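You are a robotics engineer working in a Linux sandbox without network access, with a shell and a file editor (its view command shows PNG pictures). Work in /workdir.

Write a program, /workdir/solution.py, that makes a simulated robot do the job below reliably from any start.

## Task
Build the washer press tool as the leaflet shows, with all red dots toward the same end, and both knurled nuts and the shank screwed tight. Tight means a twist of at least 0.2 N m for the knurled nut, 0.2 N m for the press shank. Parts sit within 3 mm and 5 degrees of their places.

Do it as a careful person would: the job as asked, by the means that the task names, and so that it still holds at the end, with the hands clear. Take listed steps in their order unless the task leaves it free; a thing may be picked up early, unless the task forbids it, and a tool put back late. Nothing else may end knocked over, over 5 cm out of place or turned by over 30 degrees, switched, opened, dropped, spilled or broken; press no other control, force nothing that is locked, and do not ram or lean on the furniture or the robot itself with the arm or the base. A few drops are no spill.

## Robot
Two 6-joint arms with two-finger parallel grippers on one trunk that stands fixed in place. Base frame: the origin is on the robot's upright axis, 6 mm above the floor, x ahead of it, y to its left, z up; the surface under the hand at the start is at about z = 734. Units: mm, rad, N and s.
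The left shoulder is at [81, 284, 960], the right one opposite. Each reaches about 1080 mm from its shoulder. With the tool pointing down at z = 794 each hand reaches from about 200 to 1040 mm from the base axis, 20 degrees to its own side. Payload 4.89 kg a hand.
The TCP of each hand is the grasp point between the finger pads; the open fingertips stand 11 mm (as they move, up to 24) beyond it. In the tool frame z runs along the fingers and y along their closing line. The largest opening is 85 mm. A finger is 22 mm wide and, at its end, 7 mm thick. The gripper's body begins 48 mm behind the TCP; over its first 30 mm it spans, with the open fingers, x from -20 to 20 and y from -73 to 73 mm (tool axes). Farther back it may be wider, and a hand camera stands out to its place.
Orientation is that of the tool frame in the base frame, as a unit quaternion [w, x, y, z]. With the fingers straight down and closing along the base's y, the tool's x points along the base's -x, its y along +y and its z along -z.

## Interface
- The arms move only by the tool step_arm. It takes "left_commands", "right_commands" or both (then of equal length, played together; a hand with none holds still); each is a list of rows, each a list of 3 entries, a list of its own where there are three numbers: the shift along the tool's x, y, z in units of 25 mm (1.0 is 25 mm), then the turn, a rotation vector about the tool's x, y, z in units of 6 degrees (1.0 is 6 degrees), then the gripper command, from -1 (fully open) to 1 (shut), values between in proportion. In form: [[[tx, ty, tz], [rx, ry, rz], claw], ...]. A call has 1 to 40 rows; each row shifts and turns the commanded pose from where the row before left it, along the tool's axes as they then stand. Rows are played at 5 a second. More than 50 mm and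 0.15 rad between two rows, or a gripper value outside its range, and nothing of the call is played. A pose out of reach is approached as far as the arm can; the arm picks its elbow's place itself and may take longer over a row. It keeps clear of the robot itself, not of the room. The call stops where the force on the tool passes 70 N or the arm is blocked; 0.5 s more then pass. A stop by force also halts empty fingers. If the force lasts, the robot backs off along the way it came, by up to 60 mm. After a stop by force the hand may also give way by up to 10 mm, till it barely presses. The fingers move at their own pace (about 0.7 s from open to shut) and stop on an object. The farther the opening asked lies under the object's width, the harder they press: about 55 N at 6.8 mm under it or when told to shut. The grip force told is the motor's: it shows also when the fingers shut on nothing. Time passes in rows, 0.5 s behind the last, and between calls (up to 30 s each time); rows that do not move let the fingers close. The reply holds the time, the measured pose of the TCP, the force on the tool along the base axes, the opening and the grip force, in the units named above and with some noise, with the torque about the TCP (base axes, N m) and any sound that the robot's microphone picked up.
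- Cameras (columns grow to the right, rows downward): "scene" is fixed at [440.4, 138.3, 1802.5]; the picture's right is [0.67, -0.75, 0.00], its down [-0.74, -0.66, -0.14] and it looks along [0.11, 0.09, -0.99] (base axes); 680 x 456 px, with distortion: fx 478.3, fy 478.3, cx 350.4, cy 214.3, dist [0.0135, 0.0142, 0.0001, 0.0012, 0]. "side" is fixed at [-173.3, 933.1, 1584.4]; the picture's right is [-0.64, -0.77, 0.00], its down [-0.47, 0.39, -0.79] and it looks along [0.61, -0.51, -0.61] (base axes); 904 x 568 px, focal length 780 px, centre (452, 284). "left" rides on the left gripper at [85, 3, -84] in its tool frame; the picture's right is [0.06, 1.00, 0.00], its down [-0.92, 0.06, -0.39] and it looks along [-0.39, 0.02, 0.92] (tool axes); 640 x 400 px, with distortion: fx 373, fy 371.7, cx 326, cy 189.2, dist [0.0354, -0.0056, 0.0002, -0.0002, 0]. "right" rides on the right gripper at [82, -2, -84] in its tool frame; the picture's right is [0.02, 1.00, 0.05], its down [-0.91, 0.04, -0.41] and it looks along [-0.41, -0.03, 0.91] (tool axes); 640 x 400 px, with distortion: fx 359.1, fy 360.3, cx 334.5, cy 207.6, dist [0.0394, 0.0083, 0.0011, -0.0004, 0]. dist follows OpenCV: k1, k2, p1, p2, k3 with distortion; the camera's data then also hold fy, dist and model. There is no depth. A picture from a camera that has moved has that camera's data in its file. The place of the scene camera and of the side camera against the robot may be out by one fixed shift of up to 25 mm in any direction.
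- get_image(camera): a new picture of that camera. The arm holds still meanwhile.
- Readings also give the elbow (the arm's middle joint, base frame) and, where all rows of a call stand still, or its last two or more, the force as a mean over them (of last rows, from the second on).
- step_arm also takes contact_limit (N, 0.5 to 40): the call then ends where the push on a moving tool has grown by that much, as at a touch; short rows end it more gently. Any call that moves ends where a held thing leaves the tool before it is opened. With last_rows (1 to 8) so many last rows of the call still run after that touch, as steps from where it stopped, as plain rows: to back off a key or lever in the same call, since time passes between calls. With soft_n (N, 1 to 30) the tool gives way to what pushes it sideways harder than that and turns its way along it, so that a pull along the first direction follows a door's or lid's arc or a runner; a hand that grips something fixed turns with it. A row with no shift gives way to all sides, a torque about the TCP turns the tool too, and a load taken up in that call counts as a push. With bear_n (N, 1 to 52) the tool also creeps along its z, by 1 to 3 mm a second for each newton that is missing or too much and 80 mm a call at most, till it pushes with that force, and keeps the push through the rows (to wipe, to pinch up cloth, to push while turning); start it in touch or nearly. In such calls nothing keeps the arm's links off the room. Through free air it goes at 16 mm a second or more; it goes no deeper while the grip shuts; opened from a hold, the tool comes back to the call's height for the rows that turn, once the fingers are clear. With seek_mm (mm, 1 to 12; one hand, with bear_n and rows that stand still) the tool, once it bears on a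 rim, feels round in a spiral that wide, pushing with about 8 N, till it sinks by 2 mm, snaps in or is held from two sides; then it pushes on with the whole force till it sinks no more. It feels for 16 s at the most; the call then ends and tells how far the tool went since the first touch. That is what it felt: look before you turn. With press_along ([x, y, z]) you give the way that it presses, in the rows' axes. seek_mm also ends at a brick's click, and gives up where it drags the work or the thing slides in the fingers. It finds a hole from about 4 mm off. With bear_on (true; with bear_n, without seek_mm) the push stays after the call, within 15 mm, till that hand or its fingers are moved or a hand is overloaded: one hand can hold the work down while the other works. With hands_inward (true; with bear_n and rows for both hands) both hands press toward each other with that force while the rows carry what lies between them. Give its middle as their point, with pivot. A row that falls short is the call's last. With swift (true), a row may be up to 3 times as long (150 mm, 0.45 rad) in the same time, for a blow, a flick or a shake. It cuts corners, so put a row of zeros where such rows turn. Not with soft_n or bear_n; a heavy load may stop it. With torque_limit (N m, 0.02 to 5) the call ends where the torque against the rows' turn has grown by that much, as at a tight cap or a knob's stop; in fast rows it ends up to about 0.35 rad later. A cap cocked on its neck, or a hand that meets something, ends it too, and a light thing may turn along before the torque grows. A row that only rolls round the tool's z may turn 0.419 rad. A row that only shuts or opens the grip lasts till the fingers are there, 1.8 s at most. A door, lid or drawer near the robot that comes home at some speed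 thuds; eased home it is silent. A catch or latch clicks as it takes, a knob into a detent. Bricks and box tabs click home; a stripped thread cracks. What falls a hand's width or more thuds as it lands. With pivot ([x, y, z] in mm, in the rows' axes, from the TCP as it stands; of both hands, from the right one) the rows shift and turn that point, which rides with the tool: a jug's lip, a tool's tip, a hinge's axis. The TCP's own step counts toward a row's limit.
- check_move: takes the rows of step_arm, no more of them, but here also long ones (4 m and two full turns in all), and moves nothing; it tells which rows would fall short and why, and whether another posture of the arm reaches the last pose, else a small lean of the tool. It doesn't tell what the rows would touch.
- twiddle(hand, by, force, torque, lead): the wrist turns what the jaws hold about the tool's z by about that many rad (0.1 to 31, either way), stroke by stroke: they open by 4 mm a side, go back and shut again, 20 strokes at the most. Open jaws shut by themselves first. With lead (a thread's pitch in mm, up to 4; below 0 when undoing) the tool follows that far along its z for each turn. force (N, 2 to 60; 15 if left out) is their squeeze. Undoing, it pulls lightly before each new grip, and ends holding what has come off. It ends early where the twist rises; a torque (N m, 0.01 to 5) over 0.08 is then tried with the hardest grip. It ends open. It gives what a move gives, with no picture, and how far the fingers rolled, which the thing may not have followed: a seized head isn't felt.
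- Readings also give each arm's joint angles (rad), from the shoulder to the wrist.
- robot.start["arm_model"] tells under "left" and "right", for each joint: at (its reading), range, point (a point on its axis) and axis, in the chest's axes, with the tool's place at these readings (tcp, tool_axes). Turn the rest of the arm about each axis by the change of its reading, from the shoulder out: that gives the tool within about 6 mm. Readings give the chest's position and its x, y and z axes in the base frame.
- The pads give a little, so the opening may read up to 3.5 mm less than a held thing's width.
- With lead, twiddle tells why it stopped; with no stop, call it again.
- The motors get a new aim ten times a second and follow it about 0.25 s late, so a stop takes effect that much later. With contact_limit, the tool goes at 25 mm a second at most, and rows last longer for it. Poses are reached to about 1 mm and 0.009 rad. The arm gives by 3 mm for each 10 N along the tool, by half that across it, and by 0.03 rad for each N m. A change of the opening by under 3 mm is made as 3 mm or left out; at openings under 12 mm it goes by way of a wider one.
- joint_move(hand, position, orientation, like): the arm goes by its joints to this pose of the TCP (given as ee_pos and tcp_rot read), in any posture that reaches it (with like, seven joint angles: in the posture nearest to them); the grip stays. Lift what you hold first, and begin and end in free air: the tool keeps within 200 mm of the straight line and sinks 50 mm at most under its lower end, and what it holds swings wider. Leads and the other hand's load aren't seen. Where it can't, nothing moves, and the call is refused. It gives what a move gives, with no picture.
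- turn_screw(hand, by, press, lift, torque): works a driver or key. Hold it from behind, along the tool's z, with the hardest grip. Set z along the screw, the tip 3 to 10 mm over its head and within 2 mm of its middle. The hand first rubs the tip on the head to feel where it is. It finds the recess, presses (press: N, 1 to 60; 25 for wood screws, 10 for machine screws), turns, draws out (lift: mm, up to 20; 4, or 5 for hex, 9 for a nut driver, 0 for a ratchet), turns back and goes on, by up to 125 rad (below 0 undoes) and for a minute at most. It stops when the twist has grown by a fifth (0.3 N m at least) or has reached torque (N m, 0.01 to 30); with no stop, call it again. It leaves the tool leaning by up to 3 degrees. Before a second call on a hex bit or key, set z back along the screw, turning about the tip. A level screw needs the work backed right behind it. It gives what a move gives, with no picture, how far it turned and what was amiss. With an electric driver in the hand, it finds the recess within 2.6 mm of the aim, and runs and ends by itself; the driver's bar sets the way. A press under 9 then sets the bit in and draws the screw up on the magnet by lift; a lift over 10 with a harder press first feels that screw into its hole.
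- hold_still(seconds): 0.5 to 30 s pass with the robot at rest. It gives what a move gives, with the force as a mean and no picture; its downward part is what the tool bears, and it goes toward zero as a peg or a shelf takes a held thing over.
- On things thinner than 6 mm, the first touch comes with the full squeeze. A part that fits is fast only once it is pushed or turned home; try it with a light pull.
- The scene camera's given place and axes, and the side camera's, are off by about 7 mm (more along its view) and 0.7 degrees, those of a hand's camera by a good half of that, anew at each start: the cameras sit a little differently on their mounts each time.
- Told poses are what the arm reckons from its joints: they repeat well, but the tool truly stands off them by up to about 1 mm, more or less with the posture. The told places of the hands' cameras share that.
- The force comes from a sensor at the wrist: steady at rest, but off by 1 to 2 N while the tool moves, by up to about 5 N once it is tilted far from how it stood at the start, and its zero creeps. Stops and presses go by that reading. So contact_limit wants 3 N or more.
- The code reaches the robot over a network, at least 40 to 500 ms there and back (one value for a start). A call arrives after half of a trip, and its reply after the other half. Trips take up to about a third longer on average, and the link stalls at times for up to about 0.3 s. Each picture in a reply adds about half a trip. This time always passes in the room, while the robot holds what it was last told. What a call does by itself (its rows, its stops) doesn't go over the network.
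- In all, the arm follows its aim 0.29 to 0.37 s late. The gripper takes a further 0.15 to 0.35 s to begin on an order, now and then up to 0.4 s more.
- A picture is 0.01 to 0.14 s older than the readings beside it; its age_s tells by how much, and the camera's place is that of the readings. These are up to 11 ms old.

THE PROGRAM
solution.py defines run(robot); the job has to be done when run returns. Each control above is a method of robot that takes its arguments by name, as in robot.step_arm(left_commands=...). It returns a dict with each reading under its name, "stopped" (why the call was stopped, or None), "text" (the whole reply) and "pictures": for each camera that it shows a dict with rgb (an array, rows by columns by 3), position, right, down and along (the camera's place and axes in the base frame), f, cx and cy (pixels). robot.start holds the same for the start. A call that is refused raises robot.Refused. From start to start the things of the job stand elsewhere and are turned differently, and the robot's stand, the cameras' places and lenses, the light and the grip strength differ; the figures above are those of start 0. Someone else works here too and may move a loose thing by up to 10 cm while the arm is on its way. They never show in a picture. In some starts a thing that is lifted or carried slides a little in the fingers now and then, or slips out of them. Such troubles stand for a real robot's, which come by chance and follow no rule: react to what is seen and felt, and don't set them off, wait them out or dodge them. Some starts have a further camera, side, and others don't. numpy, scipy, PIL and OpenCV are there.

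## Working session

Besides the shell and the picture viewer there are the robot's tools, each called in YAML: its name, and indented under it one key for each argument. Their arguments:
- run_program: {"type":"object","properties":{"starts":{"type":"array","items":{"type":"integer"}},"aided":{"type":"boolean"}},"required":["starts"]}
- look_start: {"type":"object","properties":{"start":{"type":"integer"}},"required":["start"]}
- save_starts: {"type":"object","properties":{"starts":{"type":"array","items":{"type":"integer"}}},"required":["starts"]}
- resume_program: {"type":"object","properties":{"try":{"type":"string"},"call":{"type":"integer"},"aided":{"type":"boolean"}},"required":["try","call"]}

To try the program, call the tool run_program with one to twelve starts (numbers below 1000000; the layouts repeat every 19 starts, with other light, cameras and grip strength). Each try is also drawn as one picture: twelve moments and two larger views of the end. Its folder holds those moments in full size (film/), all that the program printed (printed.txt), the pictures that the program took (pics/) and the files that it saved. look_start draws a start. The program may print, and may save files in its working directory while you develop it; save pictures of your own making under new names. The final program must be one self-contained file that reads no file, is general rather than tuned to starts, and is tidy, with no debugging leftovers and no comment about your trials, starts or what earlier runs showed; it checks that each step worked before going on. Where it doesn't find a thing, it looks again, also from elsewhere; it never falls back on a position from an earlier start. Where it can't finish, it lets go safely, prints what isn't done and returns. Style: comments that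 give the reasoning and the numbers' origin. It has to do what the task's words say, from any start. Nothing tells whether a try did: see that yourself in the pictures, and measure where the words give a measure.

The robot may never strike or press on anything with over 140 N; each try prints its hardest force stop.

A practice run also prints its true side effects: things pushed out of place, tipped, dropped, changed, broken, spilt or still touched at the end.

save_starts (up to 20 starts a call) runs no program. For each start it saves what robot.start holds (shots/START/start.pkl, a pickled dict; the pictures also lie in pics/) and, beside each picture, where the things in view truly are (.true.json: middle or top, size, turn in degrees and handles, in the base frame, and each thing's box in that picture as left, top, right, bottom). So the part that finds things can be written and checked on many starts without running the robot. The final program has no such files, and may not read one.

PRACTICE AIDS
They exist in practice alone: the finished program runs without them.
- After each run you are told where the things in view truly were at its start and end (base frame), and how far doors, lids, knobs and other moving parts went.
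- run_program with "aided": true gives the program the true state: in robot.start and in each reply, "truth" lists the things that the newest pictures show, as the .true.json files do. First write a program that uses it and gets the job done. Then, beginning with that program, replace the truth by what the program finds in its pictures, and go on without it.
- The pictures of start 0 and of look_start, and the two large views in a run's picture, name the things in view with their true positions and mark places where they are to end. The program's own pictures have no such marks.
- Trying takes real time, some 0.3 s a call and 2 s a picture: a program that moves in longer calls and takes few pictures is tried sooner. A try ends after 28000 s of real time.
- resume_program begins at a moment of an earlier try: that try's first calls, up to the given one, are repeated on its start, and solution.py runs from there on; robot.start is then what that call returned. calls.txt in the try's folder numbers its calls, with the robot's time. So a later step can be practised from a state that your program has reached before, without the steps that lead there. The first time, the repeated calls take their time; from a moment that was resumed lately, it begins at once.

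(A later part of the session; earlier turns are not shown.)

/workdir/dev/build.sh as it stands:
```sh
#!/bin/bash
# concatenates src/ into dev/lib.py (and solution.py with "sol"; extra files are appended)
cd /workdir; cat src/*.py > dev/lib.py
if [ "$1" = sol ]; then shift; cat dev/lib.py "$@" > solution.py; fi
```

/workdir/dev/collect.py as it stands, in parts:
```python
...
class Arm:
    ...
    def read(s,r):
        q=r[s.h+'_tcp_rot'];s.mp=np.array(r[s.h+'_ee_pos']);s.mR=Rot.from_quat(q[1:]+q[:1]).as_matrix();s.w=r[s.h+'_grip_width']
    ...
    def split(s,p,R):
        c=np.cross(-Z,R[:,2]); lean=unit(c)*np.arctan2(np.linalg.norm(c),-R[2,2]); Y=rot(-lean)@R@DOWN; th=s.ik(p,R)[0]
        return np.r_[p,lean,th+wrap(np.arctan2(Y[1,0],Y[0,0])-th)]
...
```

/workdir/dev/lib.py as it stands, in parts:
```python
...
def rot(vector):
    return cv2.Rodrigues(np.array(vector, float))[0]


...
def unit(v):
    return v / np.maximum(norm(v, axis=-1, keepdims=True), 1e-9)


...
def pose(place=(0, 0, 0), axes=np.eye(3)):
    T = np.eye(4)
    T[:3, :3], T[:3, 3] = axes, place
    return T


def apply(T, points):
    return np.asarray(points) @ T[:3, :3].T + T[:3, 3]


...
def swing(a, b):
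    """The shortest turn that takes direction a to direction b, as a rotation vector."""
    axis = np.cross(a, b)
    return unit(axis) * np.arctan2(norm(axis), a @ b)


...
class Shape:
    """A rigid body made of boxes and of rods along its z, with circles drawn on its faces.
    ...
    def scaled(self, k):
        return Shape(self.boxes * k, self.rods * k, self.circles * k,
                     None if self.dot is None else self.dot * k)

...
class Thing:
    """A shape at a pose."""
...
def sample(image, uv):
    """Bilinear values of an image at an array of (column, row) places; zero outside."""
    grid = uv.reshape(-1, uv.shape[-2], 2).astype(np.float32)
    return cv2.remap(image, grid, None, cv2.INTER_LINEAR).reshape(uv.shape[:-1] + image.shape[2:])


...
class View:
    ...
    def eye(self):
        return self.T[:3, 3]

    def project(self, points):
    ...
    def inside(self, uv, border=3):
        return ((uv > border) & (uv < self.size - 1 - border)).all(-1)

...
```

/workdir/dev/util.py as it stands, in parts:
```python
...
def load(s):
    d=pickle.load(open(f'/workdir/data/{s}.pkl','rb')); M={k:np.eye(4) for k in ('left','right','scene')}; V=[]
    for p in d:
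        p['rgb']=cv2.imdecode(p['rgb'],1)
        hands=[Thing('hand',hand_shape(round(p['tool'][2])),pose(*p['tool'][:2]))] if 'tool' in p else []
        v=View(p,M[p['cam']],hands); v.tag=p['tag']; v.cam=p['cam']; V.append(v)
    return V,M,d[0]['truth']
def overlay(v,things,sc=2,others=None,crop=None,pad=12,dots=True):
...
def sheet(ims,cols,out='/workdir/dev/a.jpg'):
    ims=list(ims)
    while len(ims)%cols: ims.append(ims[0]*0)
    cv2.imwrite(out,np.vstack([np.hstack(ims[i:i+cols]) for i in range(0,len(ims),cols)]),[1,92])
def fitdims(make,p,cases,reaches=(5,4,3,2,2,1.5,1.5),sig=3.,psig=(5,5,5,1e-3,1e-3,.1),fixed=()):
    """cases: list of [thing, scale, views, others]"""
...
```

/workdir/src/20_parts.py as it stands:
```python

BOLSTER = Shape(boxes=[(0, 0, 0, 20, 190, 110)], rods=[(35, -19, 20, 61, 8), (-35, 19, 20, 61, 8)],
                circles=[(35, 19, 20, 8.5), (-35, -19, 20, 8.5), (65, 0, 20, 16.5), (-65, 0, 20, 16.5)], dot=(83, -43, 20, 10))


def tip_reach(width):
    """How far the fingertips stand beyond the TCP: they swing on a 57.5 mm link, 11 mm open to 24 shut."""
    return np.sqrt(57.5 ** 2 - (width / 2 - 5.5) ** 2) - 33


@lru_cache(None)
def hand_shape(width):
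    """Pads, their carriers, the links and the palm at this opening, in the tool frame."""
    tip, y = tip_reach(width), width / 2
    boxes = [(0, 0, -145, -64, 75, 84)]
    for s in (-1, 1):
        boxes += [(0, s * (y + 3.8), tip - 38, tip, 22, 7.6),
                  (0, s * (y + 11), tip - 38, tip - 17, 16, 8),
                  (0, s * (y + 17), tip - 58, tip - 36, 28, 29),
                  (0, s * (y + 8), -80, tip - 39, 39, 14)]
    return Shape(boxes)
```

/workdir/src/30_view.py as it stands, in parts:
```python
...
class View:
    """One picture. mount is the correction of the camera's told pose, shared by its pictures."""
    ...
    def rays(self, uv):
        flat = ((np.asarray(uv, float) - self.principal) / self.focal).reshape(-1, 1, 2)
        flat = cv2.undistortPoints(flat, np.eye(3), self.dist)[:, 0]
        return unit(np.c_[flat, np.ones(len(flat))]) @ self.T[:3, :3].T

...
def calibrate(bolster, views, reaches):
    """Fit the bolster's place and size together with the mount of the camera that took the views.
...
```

```bash
cd /workdir; python3 - <<'EOF'
s=open('src/20_parts.py').read()
s=s[s.index('def tip_reach'):]
s='''
BOLSTER = Shape(boxes=[(0, 0, 0, 22, 190, 110)], rods=[(33, -20, 22, 60, 8), (-33, 20, 22, 60, 8)],
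                circles=[(33, 20, 22, 8), (-33, -20, 22, 8), (64, 0, 22, 16), (-64, 0, 22, 16)], dot=(82, -42, 22, 10))


'''+s
open('src/20_parts.py','w').write(s)
EOF
dev/build.sh; cat >> dev/util.py <<'EOF'
import json,glob,os
def loadc(s):
    V,M,tr=load(s); f=f'/workdir/data/cal{s}.pkl'
    if not os.path.exists(f):
        t=tr[0]; out=[]
        for h in ('left','right'):
            b=Thing('b',BOLSTER,pose([t['centre'][0],t['centre'][1],740],rot(Z*np.radians(t['yaw']))))
            vs=[v for v in V if v.cam==h]; calibrate(b,vs[:8],(20,16,12,8,6,4,3,3,2,2)); q=calibrate(b,vs,(3,2,2,1.5)); assert q>.8; out.append((b.shape.size[0]/190,b.T))
        pickle.dump((M,(out[0][0]+out[1][0])/2,(out[0][1]+out[1][1])/2),open(f,'wb'))
    M2,k,T=pickle.load(open(f,'rb'))
    for h in M: M[h][:]=M2[h]
    return V,M,tr,k,T
def runviews(d,V):
    out={}
    for f in sorted(glob.glob(d+'/pics/*.png')):
        n,c=os.path.basename(f)[:-4].split('_')
        if c not in ('left','right'): continue
        p=json.load(open(f[:-4]+'.json')); p['rgb']=cv2.imread(f)[...,::-1]; r=[v for v in V if v.cam==c][0]
        v=View(p,r.mount); v.hands=[r.hands[0].at(v.told@inv(r.told)@r.hands[0].T)]; v.cam=c; out[int(n)]=v
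    return out
def hit(v,u,w,z,flip=True):
    r=v.rays([(639-u,399-w) if flip else (u,w)])[0]; return v.eye+r*(z-v.eye[2])/r[2]
EOF
cat > dev/t2.py <<'EOF'
from util import *
for s in range(19):
    V,M,tr,k,T=loadc(s); print(s,round(k,4),(T[:3,3]-[*tr[0]['centre'][:2],tr[0]['foot_top_z'][0]]).round(1),end=' | ')
V,M,tr,k,T=loadc(0); R=runviews('runs/002_start0',V); print()
def case(name,ids,i=0):
    t=[t for t in tr if t['name']==name][i]
    return [Thing(name,None,pose([*t['centre'][:2],t['foot_top_z'][0]],rot(Z*np.radians(t['yaw'])))),k,[R[i] for i in ids]+[v for v in V[1:] if v.cam==R[ids[0]].cam and norm(v.eye-t['centre'])<350],()]
ims=[]
def plate(L,W,H,hd,ax,ad,bx,bd,dx,dy,dd): return Shape([(0,0,0,H,L,W)],[],[(a*33,b*20,H,hd) for a in(-1,1) for b in (-1,1)]+[(ax,0,H,ad),(bx,0,H,bd)],(dx,dy,H,dd))
def go(c,mk,p,**kw):
    print(c[0].kind,end=' '); fitdims(mk,p,[c],**kw); print('   ',c[0].T[:3,3]); ims.extend(overlay(v,[c[0]],crop=300) for v in c[2][:2])
go(case('die plate',[39,41,36]),plate,dict(L=88,W=54,H=14,hd=8.6,ax=16,ad=24,bx=-18,bd=14,dx=37,dy=0,dd=6),reaches=(8,6,4,3,2,2,2))
go(case('stripper plate',[44,41,34,36]),plate,dict(L=88,W=54,H=10,hd=8.6,ax=16,ad=17,bx=-18,bd=8.5,dx=37,dy=0,dd=6),reaches=(8,6,4,3,2,2,2))
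def guide(L,W,H,hd,hx,hy): return Shape([(0,0,0,H,L,W)],[],[(hx,hy,H,hd),(-hx,hy,H,hd)])
go(case('strip guide',[34,36,44],1),guide,dict(L=88,W=14,H=8,hd=8.6,hx=33,hy=0))
def pp(L,W,H,pd,ax,ad,bx,bd,dx,dy,dd,sd,sh,sx): return Shape([(0,0,0,H,L,W)],[(sx,0,H,sh,sd)],[(64,0,H,pd),(-64,0,H,pd),(ax,0,H,ad),(bx,0,H,bd)],(dx,dy,H,dd))
c=case('punch plate',[46,49,41,36]); t=c[0]; t.T[:3,:3]=t.T[:3,:3]@rot(X*np.radians(14)); t.T[:3,3]=np.array([712,583,763])-t.axis*22
go(c,pp,dict(L=164,W=50,H=18,pd=16.6,ax=17,ad=16,bx=-17,bd=8,dx=44,dy=-16,dd=6,sd=10,sh=42,sx=0),psig=(5,5,5,.1,.1,.1),reaches=(8,6,4,3,2,2,2))
def bp(L,W,H,hd,dx,dy,dd): return Shape([(0,0,0,H,L,W)],[],[(0,0,H,hd)],(dx,dy,H,dd))
go(case('backing plate',[51]),bp,dict(L=72,W=40,H=16,hd=10.5,dx=27,dy=0,dd=6))
def pin(D,H): return Shape([],[(0,0,0,H,D)])
def ring(D,H,d): return Shape([],[(0,0,0,H,D)],[(0,0,H,d)])
def punch(d,D,h,H): return Shape([],[(0,0,0,h,d),(0,0,h,H,D)])
go(case('locating dowel',[57,60,55]),pin,dict(D=8,H=46))
go(case('guide pillar',[73,75],1),pin,dict(D=16,H=110))
go(case('small die ring',[57,60,55]),ring,dict(D=14,H=14,d=8))
go(case('large die ring',[57,60,55]),ring,dict(D=24,H=14,d=16))
go(case('urethane spring',[73,75],1),ring,dict(D=30,H=60,d=17))
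go(case('small punch',[73,75]),punch,dict(D=13,H=62,d=8,h=56))
def at(name,ids,u,w,z,h):
    p=hit(R[ids[0]],u,w,z+h); tr.append(dict(name=name,centre=p,foot_top_z=[z],yaw=0)); return case(name,ids)
go(at('large punch',[73,75],306,163,746.4,64),punch,dict(D=21,H=62,d=16,h=56))
go(at('nut',[62,65,57,55],190,303,734,12),ring,dict(D=22,H=12,d=8))
def shank(D,a,d,b,E,H,hd): return Shape([],[(0,0,0,a,D),(0,0,a,b,d),(0,0,b,H,E)],[(0,0,0,hd)])
c=at('shank',[62,69,65],368,145,734,13); a=hit(R[62],368,145,747);b=hit(R[62],284,117,747); c[0].T=pose(a,rot(swing(Z,unit(b-a))))
go(c,shank,dict(D=26,a=22,d=18,b=28,E=24,H=44,hd=10),psig=(5,5,5,.1,.1,.1),reaches=(8,6,4,3,2,2,2))
sheet(ims,7)
EOF
python3 dev/t2.py
```

```text
0 1.0313 [-0.8 -0.4 -0.9] | 1 1.0303 [ 0.5 -0.1  0.4] | 2 1.0319 [ 0.2  0.1 -0.1] | 3 0.9722 [-0.2  0.2  0.5] | 4 1.0324 [-0.1 -0.7  0.6] | 5 0.967 [-0.6  0.3 -0.5] | 6 1.0313 [0.3 0.3 0.5] | 7 1.0319 [0.1 0.2 0.1] | 8 1.0324 [-0.  -0.1  0.4] | 9 0.9385 [-0.1  0.4 -0.6] | 10 0.946 [ 0.  -0.7 -0.5] | 11 1.0364 [ 0.4 -0.5  0.5] | 12 0.9396 [-0.9  0.1  0.6] | 13 0.9338 [-0.7 -0.   0.8] | 14 1.0315 [ 0.4  0.  -0.1] | 15 0.9634 [-0.1 -0.4 -0.2] | 16 1.0222 [-0.6 -0.  -0.3] | 17 1.0315 [-0.6  0.3  0.1] | 18 1.0323 [-0.5 -0.3  0.1] | 
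die plate {'L': 87.85, 'W': 53.87, 'H': 13.74, 'hd': 8.35, 'ax': 18.07, 'ad': 24.34, 'bx': -18.0, 'bd': 14.23, 'dx': 38.2, 'dy': 0.12, 'dd': 6.03} medabs 0.21
    [568.66 522.77 753.55]
stripper plate {'L': 88.03, 'W': 54.05, 'H': 9.39, 'hd': 8.33, 'ax': 18.06, 'ad': 16.57, 'bx': -18.02, 'bd': 8.57, 'dx': 38.16, 'dy': -0.12, 'dd': 6.1} medabs 0.24
    [651.97 444.64 753.91]
strip guide {'L': 87.7, 'W': 13.64, 'H': 7.58, 'hd': 8.84, 'hx': 32.98, 'hy': -0.03} medabs 0.33
    [570.72 364.97 754.06]
punch plate {'L': 164.08, 'W': 49.94, 'H': 17.57, 'pd': 16.16, 'ax': 18.07, 'ad': 16.04, 'bx': -18.02, 'bd': 7.99, 'dx': 46.1, 'dy': -16.18, 'dd': 6.0, 'sd': 9.94, 'sh': 41.43, 'sx': -0.03} medabs 0.22
    [708.23 578.64 741.27]
backing plate {'L': 71.37, 'W': 39.32, 'H': 16.87, 'hd': 10.72, 'dx': 27.81, 'dy': 0.12, 'dd': 6.04} medabs 0.26
    [441.85 465.25 744.93]
locating dowel {'D': 7.92, 'H': 44.58} medabs 0.24
    [591.3  -16.56 746.66]
guide pillar {'D': 16.01, 'H': 107.98} medabs 0.16
    [803.2  -12.61 746.46]
small die ring {'D': 13.77, 'H': 13.2, 'd': 8.33} medabs 0.29
    [568.07  -3.17 746.49]
large die ring {'D': 23.77, 'H': 13.32, 'd': 16.45} medabs 0.25
    [531.29  75.   733.92]
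urethane spring {'D': 29.8, 'H': 59.15, 'd': 16.89} medabs 0.23
    [745.22 -33.7  745.69]
small punch {'D': 12.92, 'H': 60.76, 'd': 7.88, 'h': 53.77} medabs 0.25
    [ 731.1  -124.42  746.16]
large punch {'D': 20.94, 'H': 60.5, 'd': 15.96, 'h': 53.49} medabs 0.14
    [787.21 -71.56 746.17]
nut {'D': 22.22, 'H': 9.84, 'd': 8.88} medabs 0.33
    [ 540.29 -162.37  737.18]
shank {'D': 25.28, 'a': 21.39, 'd': 19.99, 'b': 27.88, 'E': 24.82, 'H': 42.89, 'hd': 10.32} medabs 0.33
    [ 619.7  -239.75  746.03]
```

View /workdir/dev/a.jpg

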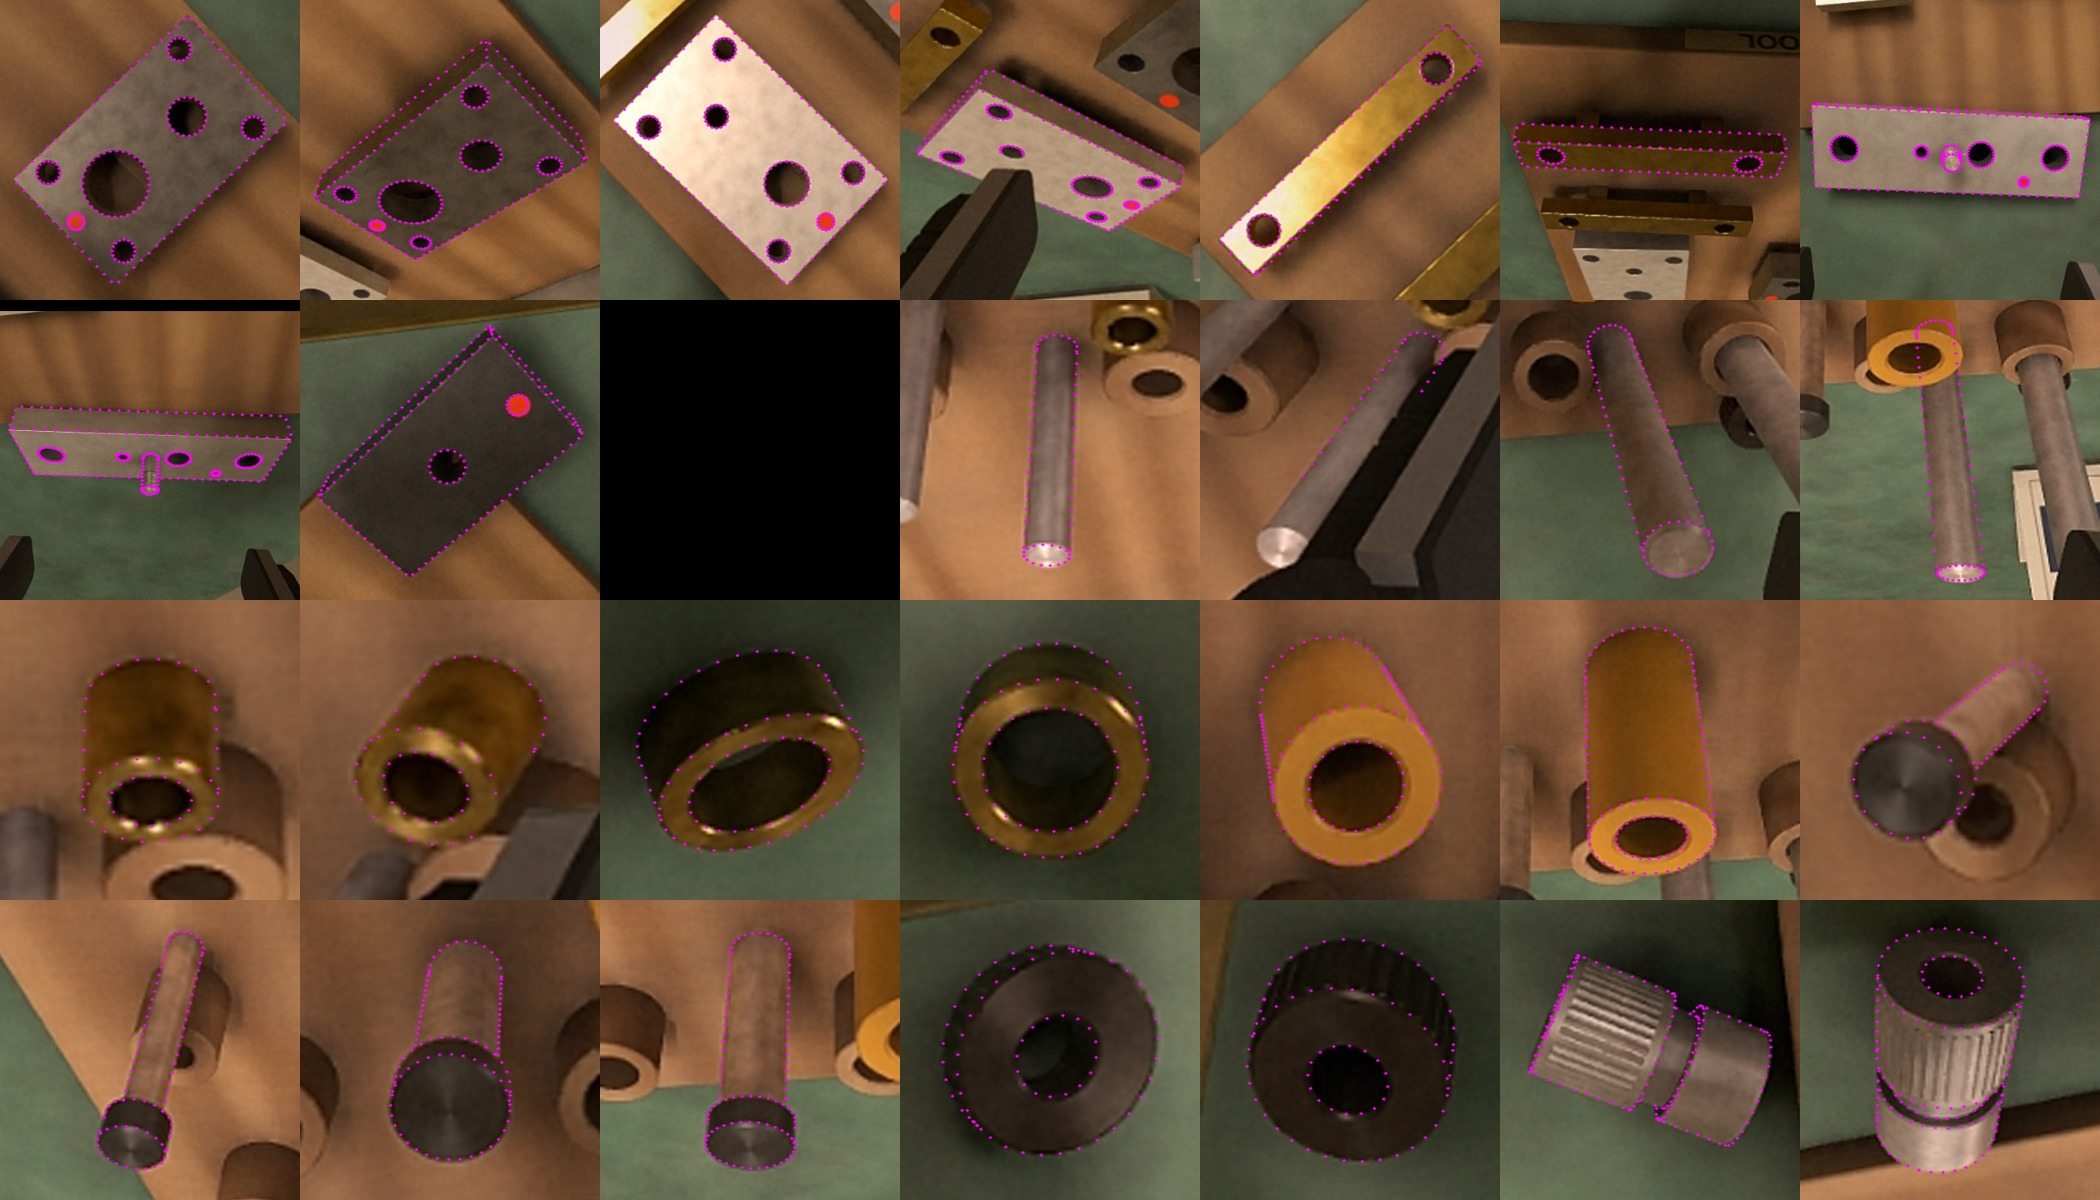

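```bash
cd /workdir
cat >> dev/util.py <<'EOF'
def ortho(V,T,half,res,maxd=420):
    g=np.stack(np.meshgrid(np.arange(-half[0],half[0],res),-np.arange(-half[1],half[1],res),[0.]),-1)[:,:,0];P=apply(T,g);L=[]
    for v in V:
        uv=v.project(P);im=sample(v.rgb.astype(np.float32),uv);im[~v.inside(uv)|(norm(P-v.eye,axis=-1)>maxd)]=np.nan
        if np.isfinite(im).mean()>.05:L.append(im)
    import warnings;warnings.simplefilter('ignore')
    return np.ascontiguousarray(np.nan_to_num(np.nanmedian(L,0))[...,::-1].astype(np.uint8))
EOF
cat > dev/t3.py <<'EOF'
from util import *
ims=[]
for s,cs in ((8,((830,340),(820,-240))),(13,((750,330),(740,-270)))):
    V,M,tr,k,T=loadc(s)
    for c in cs:
        im=ortho([v for v in V if v.tag=='survey'],pose([*c,T[2,3]+12*k]),(190,190),.8)
        for i in range(0,475,125): cv2.line(im,(i,0),(i,6),(0,0,255));cv2.line(im,(0,i),(6,i),(0,0,255))
        ims.append(im)
sheet(ims,4)
EOF
python3 dev/t3.py
```

```text
(no output)
```

View /workdir/dev/a.jpg

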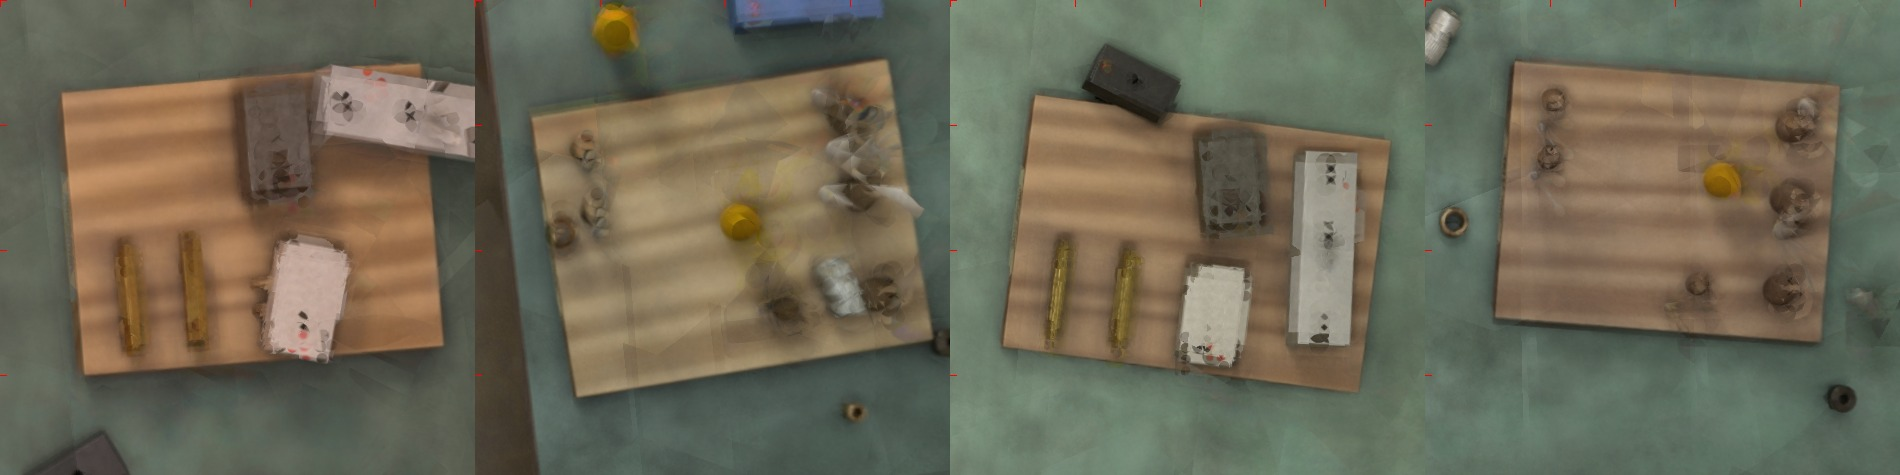

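```bash
cd /workdir; cat > dev/t3.py <<'EOF'
from util import *
V,M,tr,k,T=loadc(0); R=runviews('runs/002_start0',V); ims=[]
def ring(D,H,d): return Shape([],[(0,0,0,H,D)],[(0,0,H,d)])
for ids,u,w,p in (([55,57,69],261,183,dict(D=18,H=12,d=9)),([73,75,69],361,158,dict(D=26,H=18,d=17)),([73,75],256,166,dict(D=26,H=18,d=17)),([69,73],502,76,dict(D=18,H=18,d=9))):
    c=hit(R[ids[0]],u,w,745.7+p['H']*k); c[2]=745.7; t=Thing('s',None,pose(c)); vs=[R[i] for i in ids]+[v for v in V[1:] if v.cam=='right' and norm(v.eye-c)<350]
    fitdims(ring,p,[[t,k,vs,()]],reaches=(6,5,4,3,2,2),psig=(5,5,.01,1e-3,1e-3,.1)); ims.append(overlay(vs[0],[t],crop=300))
t=Thing('n',ring(22,13,9).scaled(k),pose([540.3,-162.4,733.5])); ims+=[overlay(R[i],[t],crop=300,dots=0) for i in (69,57)]
sheet(ims,6)
# leaflet corners from the scene picture of layouts 2, 9, 13 (bottom corners on the bench, top corners by the rectangle condition)
for s,px in ((2,((779,117),(863,59),(728,84),(826,13))),(13,((1090,358),(1127,282),(1030,348),(1072,257))),(5,((196,409),(227,354),(238,442),(283,363)))):
    V,M,tr,k,T=loadc(s); v=V[0]; uv=(np.array(px)-[(s%5)*340,(s//5)*228])*2.; r=v.rays(uv); P=lambda i,z: v.eye+r[i]*(z-v.eye[2])/r[i,2]
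    a,b=P(0,T[2,3]),P(1,T[2,3]); z=min(range(850,1200),key=lambda z:abs(norm(P(2,z)-P(3,z))-norm(a-b))); up=(P(2,z)+P(3,z)-a-b)/2
    print(s,norm(a-b),up,norm(up),np.degrees(np.arccos(up[2]/norm(up))),(a+b)/2-T[:3,3])
EOF
python3 dev/t3.py
```

```text
{'D': 19.54, 'H': 13.89, 'd': 9.19} medabs 0.28
{'D': 27.6, 'H': 21.58, 'd': 17.3} medabs 0.21
{'D': 27.39, 'H': 24.54, 'd': 17.38} medabs 0.21
{'D': 19.66, 'H': 19.45, 'd': 7.29} medabs 0.73
2 529.2879809524827 [204.46   3.51 196.08] 283.3067917738108 46.202906788420925 [184.98 -75.3    0.  ]
13 833.0739559845096 [168.03 317.39 198.21] 410.1905043122282 61.103902282197616 [  943.6  -1643.03     0.  ]
5 366.02938803674414 [139.1  -30.75 334.5 ] 363.5710083961993 23.069263002482426 [177.57 -16.91   0.  ]
```

View /workdir/dev/a.jpg

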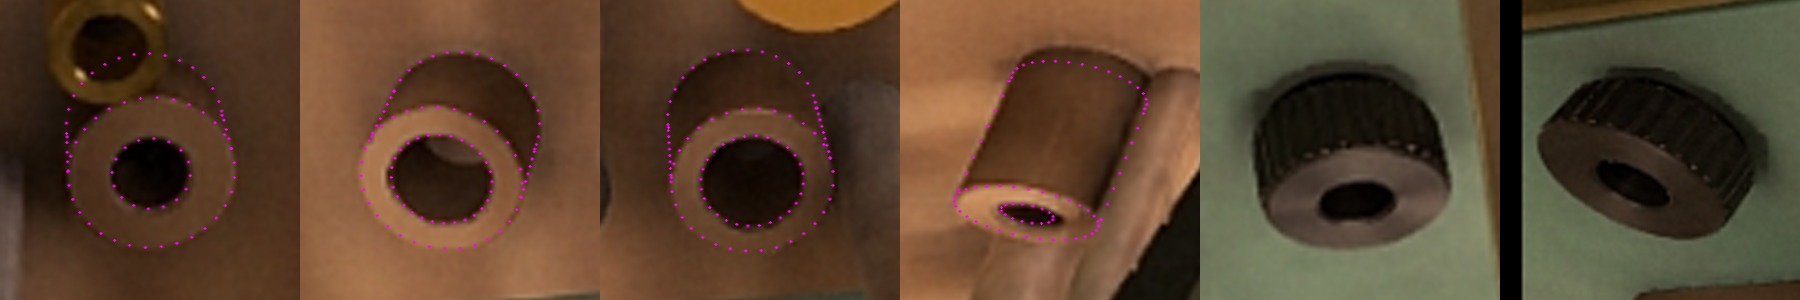

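```bash
cd /workdir && ls -la . src dev && wc -l src/* dev/*.py
```

```text
.:
total 48
drwxr-xr-x  9 agent agent 4096 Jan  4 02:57 .
drwxr-xr-x 22 root  root  4096 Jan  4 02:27 ..
drwxr-xr-x  2 agent agent 4096 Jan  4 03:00 data
drwxr-xr-x  2 agent agent 4096 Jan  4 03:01 dev
drwxr-xr-x  2 agent agent 4096 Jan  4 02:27 pics
drwxr-xr-x 29 agent agent 4096 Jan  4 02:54 runs
drwxr-xr-x 22 agent agent 4096 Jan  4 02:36 shots
-rw-r--r--  1 agent agent 4326 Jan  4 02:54 solution.py
drwxr-xr-x  2 agent agent 4096 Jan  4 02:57 src
drwxr-xr-x  3 agent agent 4096 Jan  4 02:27 start0

dev:
total 3888
drwxr-xr-x 2 agent agent   4096 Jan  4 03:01 .
drwxr-xr-x 9 agent agent   4096 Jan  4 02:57 ..
-rw-r--r-- 1 agent agent  72917 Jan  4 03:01 a.jpg
-rw-r--r-- 1 agent agent  93981 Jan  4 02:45 a.png
-rw-r--r-- 1 agent agent 532664 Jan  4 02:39 b.jpg
-rw-r--r-- 1 agent agent   1149 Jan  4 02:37 base0.py
-rwxr-xr-x 1 agent agent    211 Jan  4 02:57 build.sh
-rw-r--r-- 1 agent agent   4326 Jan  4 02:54 collect.py
-rw-r--r-- 1 agent agent  15574 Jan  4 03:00 lib.py
-rw-r--r-- 1 agent agent    610 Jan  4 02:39 mont.py
-rw-r--r-- 1 agent agent   1346 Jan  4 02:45 servo.py
-rw-r--r-- 1 agent agent 629058 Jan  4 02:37 side0.jpg
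-rw-r--r-- 1 agent agent 658377 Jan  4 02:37 side1.jpg
-rw-r--r-- 1 agent agent 630043 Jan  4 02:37 side2.jpg
-rw-r--r-- 1 agent agent 674613 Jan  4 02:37 side3.jpg
-rw-r--r-- 1 agent agent 608665 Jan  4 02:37 side4.jpg
-rw-r--r-- 1 agent agent   1147 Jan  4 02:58 t1.py
-rw-r--r-- 1 agent agent   3023 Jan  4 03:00 t2.py
-rw-r--r-- 1 agent agent   1384 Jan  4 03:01 t3.py
-rw-r--r-- 1 agent agent   4636 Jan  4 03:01 util.py

src:
total 28
drwxr-xr-x 2 agent agent 4096 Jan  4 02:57 .
drwxr-xr-x 9 agent agent 4096 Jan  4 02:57 ..
-rw-r--r-- 1 agent agent 6478 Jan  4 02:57 10_math.py
-rw-r--r-- 1 agent agent  924 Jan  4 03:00 20_parts.py
-rw-r--r-- 1 agent agent 8172 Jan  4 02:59 30_view.py
  170 src/10_math.py
   22 src/20_parts.py
  164 src/30_view.py
   23 dev/base0.py
   65 dev/collect.py
  356 dev/lib.py
   11 dev/mont.py
   26 dev/servo.py
   23 dev/t1.py
   37 dev/t2.py
   13 dev/t3.py
   78 dev/util.py
  988 total
```

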